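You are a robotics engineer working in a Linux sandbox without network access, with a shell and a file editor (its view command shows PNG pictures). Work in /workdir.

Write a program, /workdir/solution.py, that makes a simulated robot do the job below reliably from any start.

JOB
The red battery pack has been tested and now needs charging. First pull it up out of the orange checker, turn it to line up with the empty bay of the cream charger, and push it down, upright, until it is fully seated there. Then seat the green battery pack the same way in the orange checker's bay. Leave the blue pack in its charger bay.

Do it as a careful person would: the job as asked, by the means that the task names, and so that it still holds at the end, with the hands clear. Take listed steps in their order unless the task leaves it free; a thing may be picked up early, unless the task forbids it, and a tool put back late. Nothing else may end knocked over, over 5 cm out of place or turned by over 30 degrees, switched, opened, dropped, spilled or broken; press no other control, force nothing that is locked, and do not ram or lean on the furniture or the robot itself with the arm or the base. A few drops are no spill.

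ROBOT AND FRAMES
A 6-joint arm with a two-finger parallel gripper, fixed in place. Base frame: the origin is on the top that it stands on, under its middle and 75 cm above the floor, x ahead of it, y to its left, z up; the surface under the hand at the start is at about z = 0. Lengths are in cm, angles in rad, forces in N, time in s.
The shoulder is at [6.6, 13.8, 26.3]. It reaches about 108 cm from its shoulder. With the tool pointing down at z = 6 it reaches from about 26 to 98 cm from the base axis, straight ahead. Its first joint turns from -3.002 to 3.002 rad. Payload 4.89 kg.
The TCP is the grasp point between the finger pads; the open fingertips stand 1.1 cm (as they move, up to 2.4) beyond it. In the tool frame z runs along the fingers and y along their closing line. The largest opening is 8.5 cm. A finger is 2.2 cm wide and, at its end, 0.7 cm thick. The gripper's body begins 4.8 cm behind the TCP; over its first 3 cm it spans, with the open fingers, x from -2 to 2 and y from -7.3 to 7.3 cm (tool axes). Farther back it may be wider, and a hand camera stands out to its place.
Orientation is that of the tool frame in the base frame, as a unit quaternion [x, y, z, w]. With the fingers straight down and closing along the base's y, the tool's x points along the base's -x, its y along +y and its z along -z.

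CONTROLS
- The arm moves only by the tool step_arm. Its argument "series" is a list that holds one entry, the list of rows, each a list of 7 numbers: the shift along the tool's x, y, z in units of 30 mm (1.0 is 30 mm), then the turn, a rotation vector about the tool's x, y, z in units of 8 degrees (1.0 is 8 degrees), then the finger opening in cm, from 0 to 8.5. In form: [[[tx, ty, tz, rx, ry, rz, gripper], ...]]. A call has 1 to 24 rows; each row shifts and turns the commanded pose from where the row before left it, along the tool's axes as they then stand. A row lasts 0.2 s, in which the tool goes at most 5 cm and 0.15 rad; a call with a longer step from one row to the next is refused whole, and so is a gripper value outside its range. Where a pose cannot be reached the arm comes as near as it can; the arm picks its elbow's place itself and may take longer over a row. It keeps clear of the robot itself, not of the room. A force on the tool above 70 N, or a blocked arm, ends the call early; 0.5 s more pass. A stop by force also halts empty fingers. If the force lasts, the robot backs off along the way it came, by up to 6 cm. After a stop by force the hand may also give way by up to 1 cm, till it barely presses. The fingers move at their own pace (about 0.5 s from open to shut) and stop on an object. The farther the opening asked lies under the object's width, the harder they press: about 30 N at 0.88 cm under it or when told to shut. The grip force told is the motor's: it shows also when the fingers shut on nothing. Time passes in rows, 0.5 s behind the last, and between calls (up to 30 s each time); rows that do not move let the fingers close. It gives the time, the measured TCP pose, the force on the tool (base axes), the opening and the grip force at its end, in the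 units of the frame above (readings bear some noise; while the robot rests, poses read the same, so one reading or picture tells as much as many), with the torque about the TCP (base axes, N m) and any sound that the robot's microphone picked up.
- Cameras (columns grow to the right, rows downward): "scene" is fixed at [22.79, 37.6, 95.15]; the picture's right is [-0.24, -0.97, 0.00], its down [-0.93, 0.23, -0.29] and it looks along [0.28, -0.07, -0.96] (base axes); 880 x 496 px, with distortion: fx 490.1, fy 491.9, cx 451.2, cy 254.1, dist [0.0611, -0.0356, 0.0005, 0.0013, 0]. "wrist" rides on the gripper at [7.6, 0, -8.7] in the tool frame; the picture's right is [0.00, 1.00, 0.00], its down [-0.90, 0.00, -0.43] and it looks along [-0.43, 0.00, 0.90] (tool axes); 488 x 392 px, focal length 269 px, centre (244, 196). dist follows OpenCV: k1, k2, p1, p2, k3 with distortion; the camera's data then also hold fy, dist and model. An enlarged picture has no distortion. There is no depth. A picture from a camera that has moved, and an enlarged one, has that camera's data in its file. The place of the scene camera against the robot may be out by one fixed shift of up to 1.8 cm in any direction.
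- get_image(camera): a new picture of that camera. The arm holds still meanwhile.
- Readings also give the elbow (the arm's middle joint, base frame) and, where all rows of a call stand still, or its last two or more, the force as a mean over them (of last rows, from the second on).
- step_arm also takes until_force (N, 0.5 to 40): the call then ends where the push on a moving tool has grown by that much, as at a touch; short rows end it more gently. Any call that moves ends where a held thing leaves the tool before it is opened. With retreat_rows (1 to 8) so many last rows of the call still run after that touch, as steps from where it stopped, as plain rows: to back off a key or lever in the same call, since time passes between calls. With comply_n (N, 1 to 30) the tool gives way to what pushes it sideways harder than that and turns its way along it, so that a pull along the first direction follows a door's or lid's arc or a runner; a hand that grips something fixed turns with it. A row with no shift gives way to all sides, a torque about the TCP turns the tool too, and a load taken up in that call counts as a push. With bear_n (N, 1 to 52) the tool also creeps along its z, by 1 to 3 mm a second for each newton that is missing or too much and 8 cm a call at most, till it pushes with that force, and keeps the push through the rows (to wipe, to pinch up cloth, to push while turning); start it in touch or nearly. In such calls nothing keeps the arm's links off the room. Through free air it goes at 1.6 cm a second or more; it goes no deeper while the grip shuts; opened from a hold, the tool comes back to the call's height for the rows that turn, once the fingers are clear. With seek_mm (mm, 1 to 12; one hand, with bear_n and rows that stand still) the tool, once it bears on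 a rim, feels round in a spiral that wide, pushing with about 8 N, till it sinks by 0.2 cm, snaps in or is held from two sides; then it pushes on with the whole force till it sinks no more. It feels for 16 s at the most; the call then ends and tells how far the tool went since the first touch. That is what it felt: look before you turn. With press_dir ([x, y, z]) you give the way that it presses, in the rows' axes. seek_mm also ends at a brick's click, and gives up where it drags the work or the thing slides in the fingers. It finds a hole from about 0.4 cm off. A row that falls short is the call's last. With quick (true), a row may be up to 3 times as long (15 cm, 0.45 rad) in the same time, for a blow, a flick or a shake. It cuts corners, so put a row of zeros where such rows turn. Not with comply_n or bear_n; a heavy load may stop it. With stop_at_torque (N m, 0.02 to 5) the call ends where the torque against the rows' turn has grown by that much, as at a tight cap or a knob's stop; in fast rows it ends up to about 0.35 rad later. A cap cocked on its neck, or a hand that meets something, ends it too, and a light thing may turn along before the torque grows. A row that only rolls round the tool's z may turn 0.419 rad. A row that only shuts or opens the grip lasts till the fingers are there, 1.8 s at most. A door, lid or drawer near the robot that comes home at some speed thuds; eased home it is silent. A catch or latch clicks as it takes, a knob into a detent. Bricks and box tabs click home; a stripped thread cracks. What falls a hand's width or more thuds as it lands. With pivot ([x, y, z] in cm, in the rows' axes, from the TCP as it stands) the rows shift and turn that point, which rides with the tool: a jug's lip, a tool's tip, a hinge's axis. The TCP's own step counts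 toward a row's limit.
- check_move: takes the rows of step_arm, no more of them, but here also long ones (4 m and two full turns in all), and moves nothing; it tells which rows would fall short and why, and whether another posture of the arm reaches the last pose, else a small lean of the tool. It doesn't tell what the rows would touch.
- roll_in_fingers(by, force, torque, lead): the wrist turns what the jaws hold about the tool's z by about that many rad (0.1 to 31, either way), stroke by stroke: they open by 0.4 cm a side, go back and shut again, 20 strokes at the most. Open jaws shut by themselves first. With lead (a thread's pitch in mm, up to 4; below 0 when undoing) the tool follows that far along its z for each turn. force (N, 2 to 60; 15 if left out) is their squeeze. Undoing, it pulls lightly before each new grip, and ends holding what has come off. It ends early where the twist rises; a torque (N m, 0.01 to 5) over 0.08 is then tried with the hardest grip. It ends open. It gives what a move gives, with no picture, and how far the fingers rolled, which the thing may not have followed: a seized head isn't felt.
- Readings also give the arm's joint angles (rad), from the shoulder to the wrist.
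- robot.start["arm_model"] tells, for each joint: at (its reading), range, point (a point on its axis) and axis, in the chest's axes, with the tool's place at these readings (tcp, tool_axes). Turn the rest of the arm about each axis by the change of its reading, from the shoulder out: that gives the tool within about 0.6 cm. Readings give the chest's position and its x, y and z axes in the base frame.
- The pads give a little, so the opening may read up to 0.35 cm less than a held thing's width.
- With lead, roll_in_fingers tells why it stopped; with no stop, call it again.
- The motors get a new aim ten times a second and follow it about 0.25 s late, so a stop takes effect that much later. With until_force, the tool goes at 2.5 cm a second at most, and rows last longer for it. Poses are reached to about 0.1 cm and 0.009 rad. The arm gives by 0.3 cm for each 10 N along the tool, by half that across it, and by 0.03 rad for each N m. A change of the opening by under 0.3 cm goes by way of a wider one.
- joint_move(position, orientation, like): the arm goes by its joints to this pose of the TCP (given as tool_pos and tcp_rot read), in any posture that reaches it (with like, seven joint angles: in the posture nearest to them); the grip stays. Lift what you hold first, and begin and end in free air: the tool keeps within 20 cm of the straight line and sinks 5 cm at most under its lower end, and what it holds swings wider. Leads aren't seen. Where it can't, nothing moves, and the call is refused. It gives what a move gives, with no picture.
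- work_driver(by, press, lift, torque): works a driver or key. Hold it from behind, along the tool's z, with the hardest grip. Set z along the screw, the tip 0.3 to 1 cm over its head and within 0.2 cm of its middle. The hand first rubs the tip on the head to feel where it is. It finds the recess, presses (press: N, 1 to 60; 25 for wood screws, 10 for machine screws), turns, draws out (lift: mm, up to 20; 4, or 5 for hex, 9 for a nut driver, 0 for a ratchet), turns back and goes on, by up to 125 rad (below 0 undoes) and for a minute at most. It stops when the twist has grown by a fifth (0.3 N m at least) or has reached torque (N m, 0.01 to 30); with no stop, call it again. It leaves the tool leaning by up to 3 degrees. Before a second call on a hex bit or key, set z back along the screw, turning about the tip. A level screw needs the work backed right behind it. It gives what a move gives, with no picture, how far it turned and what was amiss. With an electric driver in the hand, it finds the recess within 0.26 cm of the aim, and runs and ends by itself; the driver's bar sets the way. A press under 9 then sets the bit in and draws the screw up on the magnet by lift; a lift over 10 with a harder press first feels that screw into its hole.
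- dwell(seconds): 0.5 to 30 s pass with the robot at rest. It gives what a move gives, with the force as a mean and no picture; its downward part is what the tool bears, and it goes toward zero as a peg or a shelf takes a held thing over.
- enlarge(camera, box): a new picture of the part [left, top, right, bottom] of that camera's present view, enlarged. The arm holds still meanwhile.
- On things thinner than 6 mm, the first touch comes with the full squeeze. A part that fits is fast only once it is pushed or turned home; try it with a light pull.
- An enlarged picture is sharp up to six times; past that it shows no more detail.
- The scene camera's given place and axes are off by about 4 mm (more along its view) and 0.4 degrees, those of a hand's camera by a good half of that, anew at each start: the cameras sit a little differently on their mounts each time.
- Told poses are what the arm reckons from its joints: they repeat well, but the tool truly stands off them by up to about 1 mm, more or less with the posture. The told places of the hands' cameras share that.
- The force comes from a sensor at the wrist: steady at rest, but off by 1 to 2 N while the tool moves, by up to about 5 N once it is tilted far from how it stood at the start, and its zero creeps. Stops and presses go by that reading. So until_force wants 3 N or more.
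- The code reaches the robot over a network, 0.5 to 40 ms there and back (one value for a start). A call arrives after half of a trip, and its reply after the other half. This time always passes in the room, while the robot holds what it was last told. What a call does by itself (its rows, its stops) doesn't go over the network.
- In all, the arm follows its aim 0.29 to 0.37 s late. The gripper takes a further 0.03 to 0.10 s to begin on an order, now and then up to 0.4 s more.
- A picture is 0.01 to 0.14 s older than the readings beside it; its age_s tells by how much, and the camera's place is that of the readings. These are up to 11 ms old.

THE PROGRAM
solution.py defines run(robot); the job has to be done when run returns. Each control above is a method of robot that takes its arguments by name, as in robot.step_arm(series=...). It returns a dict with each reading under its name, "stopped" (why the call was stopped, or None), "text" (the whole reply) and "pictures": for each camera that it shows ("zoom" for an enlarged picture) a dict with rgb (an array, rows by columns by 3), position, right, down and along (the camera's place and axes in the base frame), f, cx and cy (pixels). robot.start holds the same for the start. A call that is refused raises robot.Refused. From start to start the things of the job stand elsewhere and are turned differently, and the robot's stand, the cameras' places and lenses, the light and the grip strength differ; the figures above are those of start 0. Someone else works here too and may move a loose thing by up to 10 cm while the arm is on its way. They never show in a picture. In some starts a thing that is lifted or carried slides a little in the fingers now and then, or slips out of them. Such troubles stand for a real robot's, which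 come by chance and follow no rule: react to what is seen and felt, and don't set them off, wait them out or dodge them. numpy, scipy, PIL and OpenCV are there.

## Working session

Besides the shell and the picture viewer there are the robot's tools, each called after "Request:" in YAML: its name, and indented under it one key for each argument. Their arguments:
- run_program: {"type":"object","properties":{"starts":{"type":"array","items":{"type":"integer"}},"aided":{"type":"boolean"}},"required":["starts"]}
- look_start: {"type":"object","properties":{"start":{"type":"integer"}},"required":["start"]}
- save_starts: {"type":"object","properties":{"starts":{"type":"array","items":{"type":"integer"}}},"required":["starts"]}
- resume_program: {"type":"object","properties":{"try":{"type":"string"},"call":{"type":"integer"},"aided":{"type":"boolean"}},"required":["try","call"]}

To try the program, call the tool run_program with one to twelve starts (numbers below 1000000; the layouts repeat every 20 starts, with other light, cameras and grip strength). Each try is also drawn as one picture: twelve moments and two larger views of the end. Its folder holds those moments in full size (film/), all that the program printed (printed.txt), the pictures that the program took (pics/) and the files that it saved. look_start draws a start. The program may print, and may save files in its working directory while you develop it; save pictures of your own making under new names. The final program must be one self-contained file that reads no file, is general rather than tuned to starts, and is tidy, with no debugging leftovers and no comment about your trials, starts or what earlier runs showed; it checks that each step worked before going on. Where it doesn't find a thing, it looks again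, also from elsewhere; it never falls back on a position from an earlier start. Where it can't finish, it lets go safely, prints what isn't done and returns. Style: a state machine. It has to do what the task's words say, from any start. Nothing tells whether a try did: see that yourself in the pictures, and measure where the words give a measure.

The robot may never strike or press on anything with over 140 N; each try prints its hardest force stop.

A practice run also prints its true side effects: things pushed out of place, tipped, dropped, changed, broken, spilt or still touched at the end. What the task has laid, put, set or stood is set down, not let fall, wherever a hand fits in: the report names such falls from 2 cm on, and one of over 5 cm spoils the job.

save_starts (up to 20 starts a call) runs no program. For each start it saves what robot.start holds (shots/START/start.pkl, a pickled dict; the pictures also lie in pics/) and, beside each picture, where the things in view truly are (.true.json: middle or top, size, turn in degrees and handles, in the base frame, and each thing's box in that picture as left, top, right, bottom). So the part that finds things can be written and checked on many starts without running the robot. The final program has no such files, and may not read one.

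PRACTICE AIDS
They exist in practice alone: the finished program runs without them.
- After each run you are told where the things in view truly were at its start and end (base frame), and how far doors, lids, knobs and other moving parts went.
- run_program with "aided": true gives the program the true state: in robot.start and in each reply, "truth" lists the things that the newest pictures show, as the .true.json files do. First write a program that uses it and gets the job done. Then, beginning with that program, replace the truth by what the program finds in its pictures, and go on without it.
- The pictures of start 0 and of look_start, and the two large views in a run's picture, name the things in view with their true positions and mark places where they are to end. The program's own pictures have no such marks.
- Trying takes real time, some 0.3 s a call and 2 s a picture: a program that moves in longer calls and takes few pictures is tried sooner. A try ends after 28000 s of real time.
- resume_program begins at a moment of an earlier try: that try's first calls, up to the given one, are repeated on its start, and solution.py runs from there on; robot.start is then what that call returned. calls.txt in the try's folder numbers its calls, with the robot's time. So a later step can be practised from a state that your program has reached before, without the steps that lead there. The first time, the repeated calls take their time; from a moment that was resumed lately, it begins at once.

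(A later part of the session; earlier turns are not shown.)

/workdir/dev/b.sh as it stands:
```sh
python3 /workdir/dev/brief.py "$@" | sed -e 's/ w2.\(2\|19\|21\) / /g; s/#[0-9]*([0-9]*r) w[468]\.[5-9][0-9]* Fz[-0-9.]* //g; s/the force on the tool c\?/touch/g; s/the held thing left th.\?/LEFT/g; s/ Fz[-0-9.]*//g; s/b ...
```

```bash
cd /workdir && sh dev/b.sh 019_start323 | sed -n '10,34p' | cut -c1-330; echo; sh dev/b.sh 019_start5 | sed -n '9,26p' | cut -c1-330; grep -A3 "^SURVEY" runs/019_start741/log.txt | head -3;  sh dev/b.sh 019_start741 | sed -n 2,3p | cut -c1-400; sh dev/b.sh 019_start120 | sed -n 2,3p | cut -c1-400
```

```text
INSER #59(20r) row 15: touch T[36.9,3.8,3.6]-9/0 f60[72.1,-23.3,5.2]-180/0:0.88 f60[72.4,-23.3,5.0]-180/2:0.89 |PRESS |CHECK f70[72.1,-23.4,5.3]-180/0:0.96 
FIND_ f76[36.9,3.7,3.6]-9/0:0.92 |PLAN #76 BAY slant=0 at=[0. 0. 1.6] goal=<[64.18 -3.06 5.2] -90/0> |Gok 
LIFT #82(11r) T[36.9,3.7,8.3]-9/0 f83[36.8,3.8,8.3]-8/0:1.00 
CARRY #84(19r) w0.0 row 10: LEFT|RECOV 
FIND_ T[44.8,5.8,1.1]-36/90 f93[44.8,5.7,1.1]-36/90:0.96 |PLAN #93 bay=False w=4.0 open=6.6 slant=90 at=[0. -1.44 0.4] goal=<[48.8 1.68 1.1] 50/90> |Gok 
LIFT #100(11r) w4.0 T[44.8,5.8,5.9]-36/90 f101[44.8,5.7,5.9]-36/90:1.00 
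CARRY #102(13r) w4.0 T[48.8,1.7,5.9]50/90 f103[48.8,1.7,5.9]50/90:0.99 |SET_D #104(24r) w4.0 row 21: touch 
FIND_ T[48.8,1.7,1.1]50/90 f113[48.8,1.6,1.1]50/90:0.96 |PLAN #113 bay=False w=4.0 open=6.6 slant=65 at=[0. -1.7 0.84] goal=<[44.76 -4.38 3.6] 60/0> |Gok 
LIFT #119(11r) w4.0 T[48.8,1.6,5.9]50/90 f120[48.8,1.6,5.9]50/90:0.99 
CARRY #121(14r) w4.0 T[44.8,-4.3,8.4]60/0 f122[44.8,-4.3,8.4]60/0:0.91 f122[44.8,-4.4,8.4]60/0:0.88 |SET_D #123(24r) w4.0 row 22: touch 
FIND_ T[44.7,-4.4,3.6]60/0 f132[44.6,-4.4,3.6]60/0:0.98 |PLAN #132 BAY slant=0 at=[0. 0. 1.6] goal=<[64.18 -3.06 5.2] -90/0> |Gok 
LIFT #138(11r) T[44.6,-4.5,6.2]60/0 f139[44.6,-4.5,6.1]60/1:0.86 f139[44.5,-4.6,6.2]60/0:1.00 
LIFT #140(6r) T[44.5,-4.5,8.4]60/0 f141[44.5,-4.6,8.4]60/0:1.00 
CARRY #142(22r) w0.0 row 9: LEFT |RECOV 
FIND_ T[52.9,-6.1,1.1]132/90 f151[52.9,-6.2,1.1]132/90:0.86 |PLAN #151 bay=False w=4.0 open=6.6 slant=65 at=[0. 1.7 0.84] goal=<[46.88 -2.19 3.6] 120/0> |Gok 
LIFT #157(11r) w0.0 |RECOV 
FIND_ T[52.7,-6.6,1.1]110/90 f166[52.6,-6.6,1.1]110/90:0.96 |PLAN #166 bay=False w=4.0 open=6.6 slant=65 at=[0. 1.7 0.84] goal=<[46.65 -2.62 3.6] 120/0> |GRASP f168[52.7,-6.6,1.1]110/90:0.94 row 22: touch |RECOV 
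FIND_ f179[52.7,-6.6,1.2]111/90:0.93 |PLAN #179 bay=False w=4.0 open=6.6 slant=70 at=[0. 1.68 2.56] goal=<[50.69 1.36 3.6] 140/0> |Gok 
LIFT #186(11r) w4.0 T[52.7,-6.6,5.9]110/90 f187[52.7,-6.6,6.0]111/90:0.98 
CARRY #188(14r) w4.0 T[50.7,1.4,8.4]139/0 f189[50.7,1.3,8.3]140/1:0.97 f189[50.7,1.3,8.3]140/1:0.97 |SET_D #190(24r) w4.0 row 21: touch 
FIND_ T[50.6,1.4,3.6]140/0 f199[50.6,1.3,3.6]140/0:0.99 |PLAN #199 BAY slant=0 at=[0. 0. 1.6] goal=<[64.18 -3.06 5.2] -90/0> |Gok 
LIFT #205(11r) T[50.6,1.4,8.4]140/0 f206[50.6,1.4,8.4]140/0:0.98 
CARRY #207(19r) T[64.2,3.5,8.4]-90/0 f208[64.2,3.5,8.3]-90/0:1.00 
CARRY #209(3r) T[64.2,0.8,8.4]-90/0 f210[64.2,0.7,8.4]-90/0:1.00 
CARRY #211(4r) T[64.2,-3.0,8.4]-90/0 f212[64.1,-3.1,8.4]-90/0:0.98 

INSER T[78.0,45.2,8.4]-135/0 [40.0,59.4,3.6]11/0 #45(20r) row 16: touch T[78.0,45.2,5.2]-135/1 [40.0,59.4,3.6]11/0 f46[78.0,45.2,5.2]-135/0:0.97 |PRESS |CHECK T[40.0,59.4,3.6]11/0 f57[78.1,45.3,5.2]-134/1:0.88 
FIND_ f64[40.1,59.5,3.6]11/0:0.95 |PLAN #64 BAY slant=0 at=[0. 0. 1.6] goal=<[58.13 53.94 5.2] -45/0> |Gok 
LIFT #70(11r) T[40.0,59.4,8.4]11/0 f71[40.0,59.4,8.4]11/0:0.98 
CARRY #72(10r) w0.0 row 10: LEFT|RECOV 
FIND_ T[52.9,61.0,1.1]-50/90 f82[52.9,61.1,1.1]-50/90:0.98 |PLAN #82 bay=False w=4.0 open=6.6 slant=90 at=[0. -1.44 0.4] goal=<[46.92 47.09 1.1] 170/90> |Gok 
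LIFT #88(11r) w0.0 row 11: LEFT|RECOV 
FIND_ T[53.3,60.5,1.1]-49/90 f97[53.4,60.5,1.1]-49/90:0.96 |PLAN #97 bay=False w=4.0 open=5.1 slant=90 at=[0. -1.44 0.4] goal=<[47.35 46.5 1.1] 170/90> |Gok 
LIFT #103(11r) w4.0 T[53.3,60.5,5.9]-49/90 f104[53.4,60.5,5.8]-49/90:1.00 
CARRY #105(12r) w4.0 T[47.3,53.5,5.8]-130/90 f106[47.3,53.5,5.8]-130/90:0.99 
CARRY #107(10r) w4.0 T[47.4,46.6,5.7]170/88 f108[47.4,46.5,5.5]170/87:1.00 |SET_D #109(24r) w0.0 row 14: touch #110(3r) w5.07 #111(7r) w5.07 #112(3r) w8.48 
FIND_ T[46.0,46.6,1.1]169/90 f119[46.0,46.7,1.1]169/90:0.99 |PLAN #119 bay=False w=4.0 open=6.6 slant=65 at=[0. -1.7 0.84] goal=<[46.05 38.71 3.6] 140/0> |Gok 
LIFT #125(11r) w4.0 T[46.1,46.7,5.8]169/90 f126[46.1,46.7,5.8]169/90:1.00 
CARRY #127(14r) w0.0 row 12: LEFT|RECOV 
FIND_ T[41.4,41.1,1.1]-64/90 f136[41.5,41.2,1.1]-64/90:0.99 |PLAN #136 bay=False w=4.0 open=6.6 slant=65 at=[0. 1.7 0.84] goal=<[41.47 37.2 3.6] -80/0> |Gok 
LIFT #142(11r) w4.0 T[41.4,41.3,5.8]-64/90 f143[41.4,41.2,5.9]-64/90:0.88 f143[41.5,41.2,5.9]-64/90:0.88 
CARRY #144(14r) w4.0 T[41.5,37.2,8.4]-80/0 f145[41.5,37.2,8.4]-80/0:0.97 f145[41.5,37.2,8.4]-80/0:0.98 |SET_D #146(24r) w4.0 row 21: touch 
FIND_ T[41.4,37.2,3.6]-80/0 f155[41.4,37.2,3.6]-80/0:0.96 |PLAN #155 BAY slant=0 at=[0. 0. 1.6] goal=<[58.13 53.94 5.2] -45/0> |Gok 
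LIFT #161(11r) T[41.4,37.1,8.4]-81/0 f162[41.4,37.2,8.4]-81/0:0.98 
SURVEY
     step 14 10 t 27.4 [7.71, 57.48, 27.0] F [0.2, 0.1, 0.0] w 8.52 0.1  
    fit_device #15 (<[ 8.   71.58  0.  ] yaw -1 tilt 0>, 0.99) 0.0s
|FIND_ |CALIB |MEASU |SURVE f21[22.9,85.6,4.4]137/129:0.22 f25[25.9,89.1,10.2]-84/5:0.29 f28[26.1,89.5,10.6]-96/4:0.25 f34[3.4,44.8,3.6]-6/0:0.99 
FIND_ f41[7.9,74.2,5.2]-0/0:0.94 |PLAN #41 BAY slant=0 at=[0. 0. 1.6] goal=<[28.14 82.04 5.2] -90/0> |Gok 
|FIND_ |CALIB |MEASU |SURVE f21[73.9,47.7,3.6]-69/114:0.15 f25[79.0,48.8,11.2]-134/10:0.31 f28[79.3,49.3,10.9]-136/10:0.29 f34[32.8,40.3,3.6]-109/0:0.92 
FIND_ f40[54.6,50.4,5.2]-45/0:0.94 |PLAN #40 BAY slant=0 at=[0. 0. 1.6] goal=<[74.52 41.75 5.2] -135/0> |Gok 
```

```bash
cd /workdir && cat dev/build.sh && sh dev/build.sh final && wc -l solution.py && awk 'length>100' solution.py | head && python -m pyflakes solution.py 2>&1 | head; sed -n 1,420p solution.py
```

```text
cd /workdir; cat dev/parts/*.py > dev/sol.py
case "$1" in
 dev) cat dev/sol.py dev/harness.py $2 > solution.py;;
 final) cp dev/sol.py solution.py;;
esac
python3 -c "import sys; sys.path.insert(0,'dev'); import sol"
1775 solution.py
python3.13: No module named pyflakes
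"""Move the red battery pack from the checker into the charger, then the green one into the checker.

The file goes from geometry over seeing, kinematics and planning to the state machine at its end.
Lengths are in cm, angles in rad; a pose is a 4 x 4 matrix in the base frame unless named otherwise.
"""
from collections import Counter
from copy import copy
from dataclasses import dataclass, field, replace
from enum import Enum, auto
from functools import cache
from itertools import islice, product

import cv2
import numpy as np
from scipy.ndimage import gaussian_filter1d
from scipy.spatial.transform import Rotation

# ------------------------------------------------------------------------------------------------
# Geometry
# ------------------------------------------------------------------------------------------------

X, Y, Z = np.eye(3)
DEG = np.pi / 180
TOOL_DOWN = np.diag([-1.0, 1.0, -1.0])


def turn(rotvec):
    return Rotation.from_rotvec(rotvec).as_matrix()


def rotvec_of(rotation):
    return Rotation.from_matrix(rotation).as_rotvec()


def pose(position=(0, 0, 0), rotation=None):
    result = np.eye(4)
    result[:3, 3] = position
    if rotation is not None:
        result[:3, :3] = rotation
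    return result


def inverse(frame):
    return pose(-frame[:3, :3].T @ frame[:3, 3], frame[:3, :3].T)


def apply(frame, points):
    return np.asarray(points, float) @ frame[:3, :3].T + frame[:3, 3]


def shifted(frame, offset):
    return pose(frame[:3, 3] + offset, frame[:3, :3])


def at_height(frame, height):
    return shifted(frame, (height - frame[2, 3]) * Z)


def unit(vector):
    return vector / max(np.linalg.norm(vector), 1e-9)


def wrap(angle):
    return (angle + np.pi) % (2 * np.pi) - np.pi


def angle_between(a, b):
    return np.arctan2(np.linalg.norm(np.cross(a, b)), a @ b)


def swing(a, b):
    """The rotation vector of the shortest turn that takes direction a to direction b."""
    return unit(np.cross(a, b)) * angle_between(a, b)


def distance(a, b):
    return np.linalg.norm(a[:3, 3] - b[:3, 3])


def twist(a, b):
    return np.linalg.norm(rotvec_of(a[:3, :3].T @ b[:3, :3]))


def between(a, b, share):
    move = inverse(a) @ b
    return a @ pose(share * move[:3, 3], turn(share * rotvec_of(move[:3, :3])))


def yaw_of(frame):
    return np.arctan2(frame[1, 0], frame[0, 0])


def tilt_of(frame):
    return angle_between(frame[:3, 2], Z)


def nearest_on_segment(points, a, b):
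    share = np.clip((points - a) @ (b - a) / max((b - a) @ (b - a), 1e-9), 0, 1)
    return a + np.multiply.outer(share, b - a)


def slab_entry(origin, direction, half):
    """Where rays enter the solid |coordinate| <= half (last axis), or infinity where they miss."""
    rate = 1 / np.where(np.abs(direction) < 1e-6, 1e-6, direction)
    middle, spread = -origin * rate, half * np.abs(rate)
    enter, leave = (middle - spread).max(-1), (middle + spread).min(-1)
    return np.where((enter < leave) & (leave > 0), enter, np.inf)


class Box:
    """A box given by two corners in some frame; a drab one is grey or white."""

    def __init__(self, frame, corner, opposite, drab=True):
        corner, opposite = np.array(corner, float), np.array(opposite, float)
        self.to_local = inverse(frame @ pose((corner + opposite) / 2))
        self.half, self.drab = np.abs(opposite - corner) / 2, drab

    def holds(self, points):
        return (np.abs(apply(self.to_local, points)) < self.half).all(-1)

    def depth(self, origin, rays):
        return slab_entry(apply(self.to_local, origin), rays @ self.to_local[:3, :3].T, self.half)

    def gap(self, points):
        outside = np.abs(apply(self.to_local, points)) - self.half
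        return np.linalg.norm(np.maximum(outside, 0), axis=-1).min()


# ------------------------------------------------------------------------------------------------
# The shapes of the things
# ------------------------------------------------------------------------------------------------

# A pack's frame: origin in its middle, x along its width, z up, label and +/- marks on the -y face.
PACK_HALF = np.array([2.0, 1.1, 3.6])
PACK_ROUNDING = 0.72
PACK_BEVEL = 0.08
SLEEVE_SPAN = (-2.7, 3.2)
LABEL_RECT = (-1.2, 1.2, -1.4, 2.6)
PACK_CORNERS = np.array(list(product((-1, 1), repeat=3))) * PACK_HALF
PACK_POINTS = np.array(list(product((-1, 0, 1), (-1, 1), (-1, -0.5, 0, 0.5, 1)))) * PACK_HALF

# A device's frame: origin on the bench under its middle, z up, display and +/- marks toward -y.
DECK_HEIGHT = 1.6
RIM_HEIGHT = 3.8
BAY_INNER = np.array([2.25, 1.35])
BAY_OUTER = np.array([2.7, 1.8])
BENCH_RGB = (95, 82, 78)
BRIGHTER = np.ones(3) / np.sqrt(3)
ANY_CHANGE = np.zeros(3)
TINT = {"red": unit(np.array([1.0, -1.0, -0.15])), "green": unit(np.array([-1.0, 1.0, 0.0]))}


def rectangle_edges(rect, height, contrast, trim, spacing=0.25):
    """Edge samples round a level rectangle (x0, x1, y0, y1).

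    Each sample holds a point, the edge's direction, the way to the inner side, and the change of
    colour from the outer to the inner side.
    """
    x0, x1, y0, y1 = rect
    corners = np.array([[x0, y0, height], [x1, y0, height], [x1, y1, height], [x0, y1, height]])
    samples = []
    for a, b in zip(corners, np.roll(corners, -1, axis=0)):
        along, length = unit(b - a), np.linalg.norm(b - a)
        for s in np.linspace(trim, length - trim, round((length - 2 * trim) / spacing) + 1):
            samples.append([a + s * along, along, np.cross(Z, along), contrast])
    return np.array(samples)


def facing_away(edges, eye):
    return edges[((eye - edges[:, 0]) * edges[:, 2]).sum(1) > 0]


@dataclass(eq=False)
class Device:
    """The checker or the charger: a flat body with walled bays, a display and one control."""

    name: str
    rgb: tuple
    half: tuple
    bays: tuple
    control: tuple
    panels: tuple
    frame: np.ndarray = None
    free_bay: int = 0

    def seat(self, bay):
        """The pose of a pack that is fully seated in that bay."""
        return self.frame @ pose([*self.bays[bay], DECK_HEIGHT + PACK_HALF[2]])

    def boxes(self, frame=None, hollow=True):
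        """The device as boxes; its bays as four walls each, or else as solid blocks."""
        frame = self.frame if frame is None else frame
        (hx, hy), (cx, cy) = self.half, self.control
        (ix, iy), (ox, oy) = BAY_INNER, BAY_OUTER
        drab = np.ptp(self.rgb) < 50
        boxes = [Box(frame, (-hx, -hy, 0), (hx, hy, DECK_HEIGHT), drab),
                 Box(frame, (cx - 0.9, cy - 0.9, 0), (cx + 0.9, cy + 0.9, 2.6))]
        blocks = [((-ox, -oy, 0), (ox, oy, RIM_HEIGHT))]
        if hollow:
            blocks = [((side * ix, -oy, 0), (side * ox, oy, RIM_HEIGHT)) for side in (-1, 1)]
            blocks += [((-ox, side * iy, 0), (ox, side * oy, RIM_HEIGHT)) for side in (-1, 1)]
        return boxes + [Box(frame @ pose([*bay, 0]), *block, drab)
                        for bay, block in product(self.bays, blocks)]

    def edges(self, eye):
        hx, hy = self.half
        outline = rectangle_edges((-hx, hx, -hy, hy), DECK_HEIGHT - 0.15,
                                  unit(np.subtract(self.rgb, BENCH_RGB)), trim=0.9)
        edges = [facing_away(outline, eye)]
        for rect, rgb, around in self.panels:
            edges.append(rectangle_edges(rect, DECK_HEIGHT + 0.03, unit(np.subtract(rgb, around)),
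                                         trim=0.25))
        return np.concatenate(edges)

    def top_view(self, x, y):
        """The colours that the device shows from above at points of its own frame."""
        def within(x0, x1, y0, y1):
            return (x > x0) & (x < x1) & (y > y0) & (y < y1)

        image = np.full(x.shape + (3,), BENCH_RGB, np.float32)
        image[within(-self.half[0], self.half[0], -self.half[1], self.half[1])] = self.rgb
        for bx, by in self.bays:
            image[(np.abs(x - bx) < BAY_INNER[0]) & (np.abs(y - by) < BAY_INNER[1])] *= 0.55
        for rect, rgb, _ in self.panels:
            image[within(*rect)] = rgb
        image[np.hypot(x - self.control[0], y - self.control[1]) < 0.85] = 65
        return image


def new_checker():
    orange, bezel = (180, 98, 58), (55, 55, 60)
    return Device("checker", orange, half=(3.4, 4.8), bays=((0, 2.6),), control=(0, -3.4),
                  panels=(((-2.55, 2.55, -1.9, 0.3), bezel, orange),
                          ((-2.31, 2.31, -1.66, 0.06), (150, 160, 148), bezel)))


def new_charger():
    cream = (170, 165, 152)
    return Device("charger", cream, half=(6.2, 4.3), bays=((-3, 2.1), (3, 2.1)),
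                  control=(3.7, -1.9),
                  panels=(((-5.0, 2.0, -3.1, -1.1), (12, 18, 14), cream),
                          ((3.2, 5.4, -2.65, -1.15), (65, 65, 72), cream)))


def pack_edges(eye, colour):
    """Edge samples of the pack's outline, sleeve and label as seen from a point of its frame."""
    tint, core = TINT[colour], PACK_HALF[:2] - PACK_ROUNDING
    rim = []
    for angle in np.arange(0, 360, 15) * DEG:
        normal = np.array([np.cos(angle), np.sin(angle), 0]).round(9)
        spans = [[np.sign(n) * c] if n else np.linspace(-c, c, 10)
                 for n, c in zip(normal, core)]
        rim += [(np.array([x, y, 0]) + PACK_ROUNDING * normal, normal) for x, y in product(*spans)]

    samples = []
    for (point, normal), (end, border) in product(rim, zip((-1, 1), SLEEVE_SPAN)):
        along = np.cross(Z, normal)
        facing = normal @ unit(eye - point - border * Z)
        if facing > 0.15:
            samples.append([point + border * Z, along, -end * Z, tint])
        shoulder = point + end * (PACK_HALF[2] - PACK_BEVEL) * Z
        bevel_shows = (normal + end * Z) @ (eye - shoulder) > 0
        if bevel_shows != (facing > 0):
            samples.append([shoulder, along, -normal, ANY_CHANGE])
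        elif bevel_shows != (end * eye[2] > PACK_HALF[2]):
            samples.append([shoulder + PACK_BEVEL * (end * Z - normal), along, -normal, ANY_CHANGE])

    for signs, side in product(product((-1, 1), repeat=2), (-1, 1)):
        centre = np.append(core * signs, 0)
        dx, dy = (eye - centre)[:2]
        if np.hypot(dx, dy) > PACK_ROUNDING:
            angle = np.arctan2(dy, dx) + side * np.arccos(PACK_ROUNDING / np.hypot(dx, dy))
            normal = np.array([np.cos(angle), np.sin(angle), 0])
            if (normal[:2] * signs >= 0).all():
                samples += [[centre + PACK_ROUNDING * normal + z * Z, Z, -normal, tint]
                            for z in np.linspace(SLEEVE_SPAN[0] + 0.2, SLEEVE_SPAN[1] - 0.2, 20)]

    if unit(eye + PACK_HALF[1] * Y)[1] < -0.2:
        label = rectangle_edges(LABEL_RECT, PACK_HALF[1], BRIGHTER, trim=0.3, spacing=0.35)
        label[:, :3] = label[:, :3] @ turn(X * np.pi / 2).T
        samples += list(label)
    return np.array(samples)


def pack_box(frame):
    return Box(frame, -PACK_HALF, PACK_HALF)


def lowest_point(pack):
    """The height of the lowest point of a pack at that pose."""
    core = PACK_HALF - [PACK_ROUNDING, PACK_ROUNDING, 0]
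    return pack[2, 3] - np.abs(pack[2, :3]) @ core - PACK_ROUNDING * np.hypot(*pack[2, :2])


def is_in_seat(pack, seat):
    return distance(pack, seat) < 0.7 and twist(pack, seat) < 0.25


def squared_by_pads(pack):
    """A pack's pose in the tool frame once the shutting pads have centred and squared it."""
    across = max(np.vstack([pack[:3, :3].T, -pack[:3, :3].T]), key=lambda axis: axis[1])
    return pose(pack[:3, 3] * [1, 0, 1], turn(swing(across, Y)) @ pack[:3, :3])


def tip_reach(opening):
    """How far the fingertips stand beyond the TCP; they swing forward as they shut."""
    return np.sqrt(5.7 ** 2 - (opening / 2 - 0.55) ** 2) - 3.27


def hand_blocks(opening):
    """The hand as pairs of box corners in the tool frame."""
    y, tip = opening / 2, tip_reach(opening)
    blocks = [((-2.0, -7.3, -9), (2.0, 7.3, -5.1))]
    for side in (-1, 1):
        blocks += [((-1.1, side * y, tip - 1.8), (1.1, side * (y + 0.8), tip)),
                   ((-1.2, side * y, tip - 3.9), (1.2, side * (y + 1.9), tip - 1.8)),
                   ((-2.0, side * min(y, 1.3), -5.1), (2.0, side * (y + 3.8), tip - 4.6)),
                   ((-2.0, side * y, tip - 4.6), (2.0, side * (y + 2.4), tip - 3.9))]
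    return blocks


@cache
def hand_points(opening):
    """Points that fill the fingers, the hand and what is mounted on it, in the tool frame."""
    bulk = [((-2.8, -7.8, -9), (2.8, 7.8, -4.6)), ((-4.8, -4.8, -18), (4.8, 4.8, -7.5)),
            ((4.5, -2.8, -13), (10.8, 2.8, -7.0)), ((-6.2, -5, -13), (-4.8, 5, -7.8))]
    points = []
    for blocks, spacing in ((hand_blocks(opening)[1:], 1.1), (bulk, 2.2)):
        for block in blocks:
            points += product(*[np.linspace(a, b, int(np.ceil(abs(b - a) / spacing)) + 1)
                                for a, b in zip(*block)])
    return np.array(points)


# ------------------------------------------------------------------------------------------------
# Seeing
# ------------------------------------------------------------------------------------------------

# How far a pose may be off along and about x, y and z; zero holds it fixed in that way.
ON_BENCH = np.array([3.0, 3.0, 0.0, 0.0, 0.0, 1.0])
ANY_WAY = np.array([3.0, 3.0, 3.0, 1.0, 1.0, 1.0])
MOUNT_PLAY = np.array([0.3, 0.3, 0.4, 0.006, 0.006, 0.006])
EDGE_NOISE = 0.1
LEAST_PACK_AREA = 1.0
ABSENT_SCORE = -2.5  # a pack that shows only its grey head still scores more than this


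@dataclass
class Calibration:
    """What has been learnt about a camera: where it sits against its told pose, and its cast."""

    mount: np.ndarray = field(default_factory=pose)
    gains: np.ndarray = field(default_factory=lambda: np.ones(3))


def ramp(value, zero, one):
    return np.clip((value - zero) / (one - zero), 0, 1)


class View:
    """A picture as from a pinhole camera, with the boxes of the hand that stand in its way."""

    def __init__(self, picture, calibration, hand=()):
        self.f, self.centre = picture["f"], np.array([picture["cx"], picture["cy"]]) - 0.5
        self.raw = np.ascontiguousarray(picture["rgb"])
        if picture.get("dist") is not None:
            ideal = np.array([[self.f, 0, self.centre[0]], [0, self.f, self.centre[1]], [0, 0, 1]])
            lens = ideal.copy()
            lens[1, 1] = picture.get("fy", self.f)
            self.raw = cv2.undistort(self.raw, lens, np.array(picture["dist"], float), None, ideal)
        self.rgb = (self.raw * calibration.gains).astype(np.float32)
        self.size = np.array(self.rgb.shape[1::-1])
        axes = np.column_stack([picture["right"], picture["down"], picture["along"]])
        self.told = pose(picture["position"], turn(rotvec_of(axes)))
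        self.calibration, self.hand = calibration, list(hand)

    @property
    def camera(self):
        return self.told @ self.calibration.mount

    @property
    def eye(self):
        return self.camera[:3, 3]

    def project(self, points):
        local = apply(inverse(self.camera), points)
        return self.centre + self.f * local[..., :2] / np.maximum(local[..., 2:], 0.1)

    def rays(self, pixels):
        flat = (np.asarray(pixels) - self.centre) / self.f
        local = np.concatenate([flat, np.ones_like(flat[..., :1])], axis=-1)
        return local / np.linalg.norm(local, axis=-1, keepdims=True) @ self.camera[:3, :3].T

    def at_level(self, pixel, height):
        ray = self.rays(pixel)
        return self.eye + ray * (height - self.eye[2]) / min(ray[2], -0.05)

    def free_depth(self, rays, boxes):
        depths = [box.depth(self.eye, rays) for box in self.hand + list(boxes)]
        return np.min(depths, axis=0) if depths else np.full(rays.shape[:-1], np.inf)

    def shows(self, points, boxes=()):
        pixels, offsets = self.project(points), points - self.eye
        ranges = np.linalg.norm(offsets, axis=-1)
        in_picture = ((pixels > 3) & (pixels < self.size - 4)).all(-1)
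        return in_picture & (self.free_depth(offsets / ranges[..., None], boxes) > ranges - 0.4)

    def colours_at(self, pixels):
        pixels = pixels.astype(np.float32)
        return cv2.remap(self.rgb, pixels[..., 0], pixels[..., 1], cv2.INTER_LINEAR,
                         borderMode=cv2.BORDER_REPLICATE)

    def from_above(self, centre, radius, height, cell):
        """The picture laid onto a level plane: its colours and the points that they belong to."""
        steps = np.arange(-radius, radius, cell)
        x, y = np.meshgrid(centre[0] + steps, centre[1] + steps)
        points = np.stack([x, y, np.full_like(x, height)], axis=-1)
        return self.colours_at(self.project(points)), points

    def likeness(self, colour):
```

```bash
cd /workdir && sed -n 420,880p solution.py
```

```text
    def likeness(self, colour):
        """Maps of how like that pack's sleeve each pixel is (0 to 1), how warm and how light."""
        r, g, b = np.moveaxis(np.log(cv2.GaussianBlur(self.rgb, (0, 0), 1.0) + 12), -1, 0)
        light = (r + g + b) / 3
        sleeve = {
            "red": lambda: (ramp((r - g) - 1.5 * np.maximum(g - b, 0), 0.16, 0.3)
                            * ramp((g - b) - 0.2 * (r - g), 0.14, 0.04)),
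            "green": lambda: (ramp(2 * g - r - b - 0.05 * ramp(light, 3.7, 4.3), 0.02, 0.12)
                              * ramp(r - g, 0.14, 0.04) * ramp(light - 2 * (g - r), 4.7, 4.5)),
            "blue": lambda: ramp(b - r, 0.25, 0.4),
        }[colour]()
        return sleeve, r - b, light


def find_edges(view, edges, frame, reach):
    """Seek each edge sample up to reach (cm) across its direction.

    Gives the pixels found, the directions searched along and how marked each find is (0 to 1).
    """
    points = apply(frame, edges[:, 0])
    pixels = view.project(points)
    along, inward = (view.project(points + 0.01 * edges[:, k] @ frame[:3, :3].T) - pixels
                     for k in (1, 2))
    along /= np.linalg.norm(along, axis=1, keepdims=True) + 1e-12
    across = along[:, ::-1] * [-1, 1]
    across *= np.where((across * inward).sum(1, keepdims=True) < 0, -1, 1)

    span = max(reach * view.f / np.linalg.norm(frame[:3, 3] - view.eye), 2.0)
    offsets = np.arange(-span - 2, span + 2.01, 0.5)
    lines = pixels[:, None] + offsets[None, :, None] * across[:, None]
    profiles = np.mean([view.colours_at(lines + s * along[:, None]) for s in range(-2, 3)], axis=0)
    slopes = 2 * gaussian_filter1d(profiles, 2.0, axis=1, order=1, mode="nearest")
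    contrast = edges[:, 3]
    strength = np.where(contrast.any(1, keepdims=True), np.einsum("nkc,nc->nk", slopes, contrast),
                        np.linalg.norm(slopes, axis=2) / 2)
    before, here, after = strength[:, :-2], strength[:, 1:-1], strength[:, 2:]
    peaks = np.where((here > before) & (here >= after), np.maximum(here, 0), 0)
    best = np.arange(len(edges)), (peaks * np.exp(-(offsets[1:-1] / span) ** 2)).argmax(1)
    bend = np.minimum(before[best] - 2 * here[best] + after[best], -1e-6)
    offset = offsets[1:-1][best[1]] + np.clip((before[best] - after[best]) / bend / 4, -0.5, 0.5)
    return pixels + offset[:, None] * across, across, ramp(peaks[best], 0.7, 2.0)


def fit_edges(views, edges_from, guess, play, boxes_at, pivot=None, calibration=None,
              reaches=(0.7, 0.4, 0.2, 0.12, 0.12)):
    """Move a model till its edges lie on those in the views; with a calibration, its mount too.

    The model moves within its play along the axes of the pivot and about them. Gives its pose and
    the share of its visible edges that the pictures confirm.
    """
    pivot = pose(guess[:3, 3]) if pivot is None else pivot
    play, values = np.r_[play, MOUNT_PLAY if calibration else np.zeros(6)], np.zeros(12)
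    if calibration:
        values[6:] = np.r_[calibration.mount[:3, 3], rotvec_of(calibration.mount[:3, :3])]
    free = np.flatnonzero(play)

    def placed(trial):
        if calibration:
            calibration.mount = pose(trial[6:9], turn(trial[9:]))
        return pivot @ pose(trial[:3], turn(trial[3:6])) @ inverse(pivot) @ guess

    def misses(trial):
        frame = placed(trial)
        return np.concatenate([((view.project(apply(frame, points)) - pixels) * across).sum(1)
                               for view, points, pixels, across, _ in finds]) * pixel_size

    for reach in reaches:
        frame, finds = placed(values), []
        for view in views:
            edges = edges_from(apply(inverse(frame), view.eye))
            edges = edges[view.shows(apply(frame, edges[:, 0]), boxes_at(frame))]
            if len(edges) >= 15:
                finds.append((view, edges[:, 0], *find_edges(view, edges, frame, reach)))
        if not finds:
            return frame, 0.0
        marked = np.concatenate([find[-1] for find in finds])
        pixel_size = np.concatenate([np.full(len(points), distance(frame, view.camera) / view.f)
                                     for view, points, *_ in finds])
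        for _ in range(4):
            miss = misses(values)
            slopes = np.array([misses(values + 1e-4 * np.eye(12)[k]) - miss for k in free]) / 1e-4
            weighted = slopes * marked / (1 + (4 * miss / reach) ** 2) / EDGE_NOISE ** 2
            prior = 1 / play[free] ** 2
            values[free] -= np.linalg.solve(weighted @ slopes.T + np.diag(prior),
                                            weighted @ miss + prior * values[free])
    confirmed = (marked > 0.3) & (np.abs(misses(values)) < 0.04 + 0.8 * pixel_size)
    return placed(values), confirmed.mean()


def fit_device(views, device, guess, others=(), calibration=None):
    """A device's pose and its support, from a guess that may be a good centimetre off."""
    def boxes_at(frame):
        return device.boxes(frame) + list(others)

    best = (guess, 0.0)
    for offset in (0 * X, X, -X, Y, -Y):
        if best[1] < 0.95:
            fit = fit_edges(views, device.edges, guess @ pose(0.8 * offset), ON_BENCH, boxes_at)
            best = max(best, fit, key=lambda result: result[1])
    if calibration:
        return fit_edges(views, device.edges, best[0], ON_BENCH, boxes_at, calibration=calibration)
    return best


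def match_device(view, device, centre, radius, cell=0.4):
    """Where, near a point, the picture is most like the device's top."""
    image, points = view.from_above(centre, radius + 10, DECK_HEIGHT, cell)
    image[~view.shows(points)] = BENCH_RGB
    image = cv2.GaussianBlur(image, (0, 0), 0.7)
    half = int((np.hypot(*device.half) + 0.5) / cell)
    x, y = np.meshgrid(*[np.arange(-half, half + 1) * cell] * 2)
    best = (None, -1.0)
    for yaw in np.arange(0, 360, 6) * DEG:
        c, s = np.cos(yaw), np.sin(yaw)
        template = cv2.GaussianBlur(device.top_view(c * x + s * y, c * y - s * x), (0, 0), 0.7)
        _, likeness, _, (column, row) = cv2.minMaxLoc(
            cv2.matchTemplate(image, template, cv2.TM_CCOEFF_NORMED))
        if likeness > best[1]:
            best = (pose(points[row + half, column + half] * [1, 1, 0], turn(yaw * Z)), likeness)
    return best[0]


class PackPatch:
    """A grid of rays through part of a view, to judge which pack poses explain its colours."""

    SLABS = np.array([X, Y, Z, unit(X + Y), unit(X - Y)], np.float32)
    HALF = np.array([*PACK_HALF, 1.9, 1.9], np.float32)

    def __init__(self, view, colour, centre, radius, boxes, count=34):
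        size = radius * view.f / np.linalg.norm(centre - view.eye)
        grid = np.stack(np.meshgrid(*[np.linspace(-size, size, count)] * 2), axis=-1).reshape(-1, 2)
        grid = grid[np.linalg.norm(grid, axis=1) <= size] @ turn(0.4 * Z)[:2, :2]
        pixels = np.rint(view.project(centre) + grid).astype(int)
        pixels = pixels[((pixels >= 0) & (pixels < view.size)).all(1)]
        sleeve, warmth, light = (m[pixels[:, 1], pixels[:, 0]] for m in view.likeness(colour))
        sleeve_light = np.percentile(np.append(light[sleeve > 0.5], 4.4), 30).clip(max=4.4)
        label = ramp(light - sleeve_light, 0.35, 0.65) * ramp(np.abs(warmth), 0.26, 0.15)
        cap = ramp(light, 5.1, 4.8) * ramp(np.abs(warmth + 0.02), 0.17, 0.07)
        shade = ramp(light, 3.9, 3.5)
        self.eye, self.rays = view.eye, view.rays(pixels).astype(np.float32)
        self.free_depth = view.free_depth(self.rays, boxes) + 0.3
        # Grey or white counts for nothing where the hand or another known thing would explain it.
        most = np.isinf(view.free_depth(self.rays, [box for box in boxes if box.drab])) * 1.0
        self.gains = (2 * sleeve - 1 + (0.3 * cap + 0.4 * shade) * (1 - sleeve) * most,
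                      np.minimum(label - 0.25 - 0.9 * sleeve, most),
                      np.minimum(0.7 * cap * (1 - sleeve) - 0.35 - 0.65 * sleeve, most))
        self.cell_area = (2 * radius / (count - 1)) ** 2
        self.solids = [box for box in boxes if box.gap(centre) < radius]

    def score(self, positions, rotations):
        """For each pose, the area (cm2) that agrees with a pack there, less that which doesn't."""
        eyes = np.einsum("ni,nij->nj", self.eye - positions, rotations).astype(np.float32)[:, None]
        rays = self.rays @ rotations.astype(np.float32)
        depth = slab_entry(eyes @ self.SLABS.T, rays @ self.SLABS.T, self.HALF)
        hit = depth < self.free_depth
        x, y, z = np.moveaxis(eyes + np.where(hit, depth, 0)[..., None] * rays, -1, 0)
        on_sole = z < 0.01 - PACK_HALF[2]
        on_cap = ((z < SLEEVE_SPAN[0]) & ~on_sole) | (z > SLEEVE_SPAN[1])
        on_label = (y < 0) & (np.abs(x) < LABEL_RECT[1]) & (z > LABEL_RECT[2]) & (z < LABEL_RECT[3])
        gains = np.where(on_cap, self.gains[2], np.where(on_label, self.gains[1], self.gains[0]))
        # A side that is seen at a grazing angle mirrors its surroundings, and may lack its colour.
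        facing = np.abs(np.where(np.abs(x) - 0.9 > np.abs(y), rays[..., 0], rays[..., 1]))
        gains = np.where(on_cap, gains, np.maximum(gains, -0.3 - 0.7 * ramp(facing, 0.3, 0.6)))
        return (gains * hit).sum(1) * self.cell_area


def score_poses(patches, frames):
    """The patches' mean score for each pose, lowered where the pack would be sunk in something."""
    frames = np.asarray(frames)
    scores = np.concatenate([
        np.mean([patch.score(part[:, :3, 3], part[:, :3, :3]) for patch in patches], axis=0)
        for part in np.array_split(frames, len(frames) // 100 + 1)])
    core = PACK_POINTS * (1 - 0.5 / PACK_HALF)
    points = core @ frames[:, :3, :3].transpose(0, 2, 1) + frames[:, None, :3, 3]
    sunk = np.any([points[..., 2] < 0] + [box.holds(points) for box in patches[0].solids], axis=0)
    return scores - 0.7 * sunk.sum(1)


def best_poses(patches, guesses, play, keep=6):
    """Improve the best of some guessed pack poses by a shrinking random search; best first."""
    random, seeds, results = np.random.default_rng(0), [], []
    for guess in np.array(guesses)[np.argsort(-score_poses(patches, guesses))[:20 * keep]]:
        is_new = all(twist(guess, seed) > 0.5 or distance(guess, seed) > 1.5 for seed in seeds)
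        if is_new and len(seeds) < keep:
            seeds.append(guess)
    for frame in seeds:
        for scale in np.geomspace(0.17, 0.025, 2 * np.count_nonzero(play)):
            changes = random.normal(size=(40, 6)) * play * scale
            changes[0] = 0
            trials = np.repeat(frame[None], len(changes), axis=0)
            trials[:, :3, 3] += changes[:, :3]
            trials[:, :3, :3] = turn(changes[:, 3:]) @ frame[:3, :3]
            scores = score_poses(patches, trials)
            frame = trials[scores.argmax()]
        results.append((frame, scores.max()))
    return sorted(results, key=lambda result: -result[1])


def colour_spots(view, colour):
    """The middles of the patches of a pack's colour that are of a size to be one, largest first."""
    mask = (view.likeness(colour)[0] > 0.5).astype(np.uint8)
    mask = cv2.morphologyEx(mask, cv2.MORPH_OPEN, np.ones((2, 2), np.uint8))
    mask = cv2.morphologyEx(mask, cv2.MORPH_CLOSE, np.ones((5, 5), np.uint8))
    _, _, stats, middles = cv2.connectedComponentsWithStats(mask)
    spots = []
    for pixels, middle in zip(stats[1:, cv2.CC_STAT_AREA], middles[1:]):
        area = pixels * (np.linalg.norm(view.at_level(middle, 2.5) - view.eye) / view.f) ** 2
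        if pixels >= 12 and 0.8 < area < 50:
            spots.append((area, middle))
    return [middle for _, middle in sorted(spots, key=lambda spot: -spot[0])]


# The ways in which a pack can rest on a level surface, and the heights of such surfaces.
UPRIGHT = [np.eye(3)]
LYING = [turn(Y * np.pi / 2) @ turn(k * Z * np.pi / 2) for k in range(4)]
UPENDED = [turn(Y * np.pi)]
LEVELS = (0, DECK_HEIGHT, RIM_HEIGHT)
YAWS = [turn(yaw * DEG * Z) for yaw in range(0, 360, 20)]
SLEEVE_MIDDLES = np.array([[0, 0, 0], [2, 0, 0.6], [-2, 0, 0.6], [0, 1.1, 0.6], [0, -1.1, 0.6]])


def spot_packs(view, colour, boxes, wanted):
    """Rough poses and scores of what looks like that pack at rest in one view, best first."""
    found = []
    for spot in [s for s in colour_spots(view, colour) if wanted(view.at_level(s, 2.5))][:5]:
        patch = PackPatch(view, colour, view.at_level(spot, 2.5), 6.0, boxes)
        guesses = []
        for level, rest, yaw, seen in product(LEVELS, UPRIGHT + LYING, YAWS, SLEEVE_MIDDLES):
            offset = yaw @ rest @ seen
            height = level + np.abs(rest[2]) @ PACK_HALF + offset[2]
            guesses.append(pose(view.at_level(spot, height) - offset, yaw @ rest))
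        found.append(best_poses([patch], guesses, ON_BENCH)[0])
    return sorted(found, key=lambda result: -result[1])


def best_fit(fits, patches):
    """Of some pack poses with their edges' support, the one that colours and edges speak for."""
    frames, supports = zip(*fits)
    scores = score_poses(patches, frames)
    merits = scores / max(scores.max(), 8 * LEAST_PACK_AREA) + 1.5 * np.array(supports)
    return fits[merits.argmax()]


def fit_pack(views, colour, guesses, play, boxes, keep=6):
    """The pack's pose from guesses near it, by colours and then by edges, and its support."""
    centre = np.mean([guess[:3, 3] for guess in guesses], axis=0)
    patches = [PackPatch(view, colour, centre, 6.0, boxes) for view in views]
    rough = best_poses(patches, guesses, play, keep)
    if rough[0][1] < ABSENT_SCORE:
        return rough[0][0], 0.0
    patches = [PackPatch(view, colour, centre, 6.0, boxes, count=110) for view in views]
    scale = max(rough[0][1], 5 * LEAST_PACK_AREA)
    starts = [frame for frame, score in rough if score > rough[0][1] - 0.3 * scale] + guesses[-1:]
    fits = [fit_edges(views, lambda eye: pack_edges(eye, colour), frame, play, lambda _: boxes,
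                      reaches=(0.35, 0.25, 0.15, 0.12)) for frame in starts]
    return best_fit(fits, patches)


def fit_held_pack(view, colour, expected, pads, side_play, boxes):
    """The pose of a held pack, which may have slid down and turned about the closing line."""
    def edges_from(eye):
        # The edges that run along the pads can't be told from the pads' own.
        edges = pack_edges(eye, colour)
        return edges[np.abs(edges[:, 1] @ expected[:3, :3].T @ closing) > 0.6]

    closing = pads[:3, 1]
    side = unit(np.cross(closing, Z))
    pivot = pose(pads[:3, 3], np.column_stack([side, closing, np.cross(side, closing)]))
    moves = np.array(list(product((-side_play, 0, side_play) if side_play > 0.2 else (0,),
                                  np.arange(-5.0, 1.1, 0.2), np.arange(-28, 29, 4) * DEG)))
    guesses = [pivot @ pose([x, 0, z], turn(pitch * Y)) @ inverse(pivot) @ expected
               for x, z, pitch in moves]
    patches = [PackPatch(view, colour, expected[:3, 3], 5.0, boxes, count=50)]
    scores = score_poses(patches, guesses) - np.abs(moves) @ [0.3, 0.02, 1.0]
    if scores.max() < ABSENT_SCORE:
        return expected, 0.0
    only_slid = np.where(moves[:, [0, 2]].any(1), -np.inf, scores)
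    fits = [fit_edges([view], edges_from, start, [side_play, 0, 1.0, 0, 0.1, 0], lambda _: boxes,
                      pivot, reaches=(0.3, 0.2, 0.12))
            for start in (expected, guesses[only_slid.argmax()], guesses[scores.argmax()])]
    return best_fit(fits, patches)


def fit_loose_pack(views, colour, rough, boxes):
    """The pose of a pack that may lie or lean in any way, from its rough pose in each view."""
    middle = crossing(views, [frame[:3, 3] for frame in rough])
    slopes = [turn(Y * slope * DEG) for slope in (-30, 0, 30)]
    guesses = [pose(middle, yaw @ slope @ rest)
               for yaw, slope, rest in product(YAWS, slopes, UPRIGHT + LYING + UPENDED)]
    return fit_pack(views, colour, guesses + rough, ANY_WAY, boxes, keep=12)


def crossing(views, points):
    """The point nearest to the lines of sight from each view through its own guess of it."""
    rays = [unit(point - view.eye) for view, point in zip(views, points)]
    weights = [1.01 * np.eye(3) - np.outer(ray, ray) for ray in rays]
    return np.linalg.solve(sum(weights), sum(w @ point for w, point in zip(weights, points)))


def settled(pack, height):
    """The pose made exactly level and set on a surface of that height, if it is nearly so."""
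    up = max(np.vstack([pack[:3, :3].T, -pack[:3, :3].T]), key=lambda axis: axis[2])
    level = pose(pack[:3, 3], turn(swing(up, Z)) @ pack[:3, :3])
    if angle_between(up, Z) < 5 * DEG and abs(lowest_point(level) - height) < 0.4:
        return shifted(level, (height - lowest_point(level)) * Z)
    return pack


def is_bare(view, point, boxes, radius=4.0):
    """Whether the bench round a point is plain wood; None if the view doesn't show all of it."""
    image, points = view.from_above(point, radius, 0.0, 0.25)
    disc = np.linalg.norm(points[..., :2] - point[:2], axis=-1) < radius
    if not view.shows(points[::4, ::4][disc[::4, ::4]], boxes).all():
        return None
    logs = np.log(cv2.GaussianBlur(image, (0, 0), 1.0) + 12)[disc]
    light, warmth = logs.mean(1), logs[:, 0] - logs[:, 2]
    return bool(np.abs(light - np.median(light)).max() < 0.4 and 0.02 < np.median(warmth) < 0.4)


# ------------------------------------------------------------------------------------------------
# The arm
# ------------------------------------------------------------------------------------------------

ROW_SHIFT, ROW_TURN, ROW_TIME, ROWS_PER_CALL = 3.0, 8 * DEG, 0.2, 24
FULL_OPENING = 8.5
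TRAVEL_SPEED, CARRY_SPEED, FEEL_SPEED, CREEP_SPEED = 18.0, 8.0, 2.5, 1.25
TURN_PER_ROW = 0.13
FOREARM_BERTH = 7.0  # how far the hand keeps from the axes of the forearm and of its end housing


class Stuck(Exception):
    """The job can't go on."""


class Kinematics:
    """The arm's posture for a tool pose, in closed form, from the arm's own description."""

    def __init__(self, start):
        model = start["arm_model"]
        chest = np.array(start["chest position"])
        points, axes = np.array(model["point"]) + chest, np.array(model["axis"])
        in_plane = np.eye(3) - np.outer(axes[1], axes[1])
        wrist = points[5] + (points[6] - points[5]) @ axes[5] * axes[5]
        self.shoulder = points[0]
        self.tool_length = np.linalg.norm(model["tcp"] + chest - wrist)
        self.wrist_length = np.linalg.norm(wrist - points[5])
        self.side_offset = (wrist - self.shoulder) @ axes[1]
        self.links = np.linalg.norm((points[[3, 4]] - points[[1, 3]]) @ in_plane, axis=1)
        self.span = self.links.sum()
        self.swing_limit, self.roll_limit = model["range"][0][1], model["range"][6][1]

    def forearm_gap(self, tool, forearm_end, normal):
        """How near the open hand comes to the axes of the forearm and of the housing at its end."""
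        (upper, lower), line = self.links, forearm_end - self.shoulder
        along = (upper ** 2 - lower ** 2 + line @ line) / (2 * np.linalg.norm(line))
        elbow = (self.shoulder + along * unit(line)
                 + np.sqrt(max(upper ** 2 - along ** 2, 0)) * np.cross(unit(line), normal))
        hand = hand_points(FULL_OPENING)
        hand = apply(tool, hand[hand[:, 2] > -13.5])
        axes = ((elbow, forearm_end), forearm_end + np.outer((-6, self.side_offset), normal))
        return min(np.linalg.norm(hand - nearest_on_segment(hand, *axis), axis=1).min()
                   for axis in axes)

    def posture(self, tool, slack=1.0):
        """The last joint's angle and the middles of the wrist's housings; None if out of reach."""
        forward = tool[:3, 2]
        wrist = tool[:3, 3] - self.tool_length * forward
        dx, dy, _ = wrist - self.shoulder
        if np.hypot(dx, dy) < 1.5 * self.side_offset:
            return None
        azimuth = np.arctan2(dy, dx) - np.arcsin(self.side_offset / np.hypot(dx, dy))
        normal = np.array([-np.sin(azimuth), np.cos(azimuth), 0])
        link = unit(np.cross(normal, forward))
        knuckle = wrist + self.wrist_length * link
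        forearm_end = knuckle - self.side_offset * normal
        roll = np.arctan2(-link @ tool[:3, 1], link @ tool[:3, 0])
        if (np.linalg.norm(forearm_end - self.shoulder) > self.span - 1.2 * slack
                or abs(roll) > self.roll_limit - 0.15 * slack
                or abs(wrap(azimuth)) > self.swing_limit - 0.05 * slack
                or abs(normal @ forward) > 0.96 - 0.03 * slack):
            return None
        leans = forward[2] > -0.93
        if leans and self.forearm_gap(tool, forearm_end, normal) < FOREARM_BERTH + 0.5 * slack:
            return None
        return roll, np.array([wrist, knuckle, forearm_end])

    def azimuth(self, point):
        return np.arctan2(point[1] - self.shoulder[1], point[0] - self.shoulder[0])

    def pointing_down(self, position, heading):
        """A tool pose that points down there, leaning outward only as far as the reach demands."""
        across = turn(self.azimuth(position) * Z) @ -Y
        for lean in range(0, 50, 5):
            tool = pose(position, turn(across * lean * DEG) @ turn(heading * Z) @ TOOL_DOWN)
            if self.posture(tool):
                return tool
        return None


class Arm:
    """Moves the tool through poses, works the fingers and takes pictures."""

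    def __init__(self, robot):
        self.robot, self.reading = robot, robot.start
        self.opening = FULL_OPENING
        self.calibrations = {"scene": Calibration(), "wrist": Calibration()}
        self.start_views = {name: View(robot.start["pictures"][name], calibration)
                            for name, calibration in self.calibrations.items()}
        self.camera_in_tool = inverse(self.tool) @ self.start_views["wrist"].told

    @property
    def tool(self):
        rotation = Rotation.from_quat(self.reading["tcp_rot"]).as_matrix()
        return pose(self.reading["tool_pos"], rotation)

    @property
    def width(self):
        return self.reading["gripper_width"]

    @property
    def force(self):
        return np.array(self.reading["ft_force"])

    def step(self, moves, **options):
        rows = [[*map(float, move), float(self.opening)] for move in moves]
        self.reading = self.robot.step_arm(series=[rows], **options)
        return not self.reading["stopped"]

    def set_opening(self, opening):
        self.opening = min(opening, FULL_OPENING)
        self.step(np.zeros((3, 6)))

    def follow(self, path, speed, until_force=None):
        """Go through the poses in turn. True if the tool got to the last one without a stop."""
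        options = {"until_force": until_force} if until_force else {}
        stride, ahead = speed * ROW_TIME, list(path)
        while ahead:
            moves, here = [], self.tool
            while ahead and len(moves) < ROWS_PER_CALL - 1:
                there, budget = here, 1.0
                while ahead and budget > 0:
                    aim = ahead[0]
                    need = max(distance(there, aim) / stride, twist(there, aim) / TURN_PER_ROW)
                    there = ahead.pop(0) if need <= budget else between(there, aim, budget / need)
                    budget -= need
                move = inverse(here) @ there
                moves.append([*move[:3, 3] / ROW_SHIFT, *rotvec_of(move[:3, :3]) / ROW_TURN])
                here = there
            if not self.step(moves + [np.zeros(6)], **options):
                return False
            if distance(self.tool, here) > 1.0 or twist(self.tool, here) > 0.1:
                return False
        return True

    def view_from(self, tool):
        """What the wrist camera would have in its sight at that tool pose (its pixels aside)."""
        view = copy(self.start_views["wrist"])
        view.told = tool @ self.camera_in_tool
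        view.hand = [Box(tool, *block) for block in hand_blocks(min(self.width, FULL_OPENING))]
        return view
```

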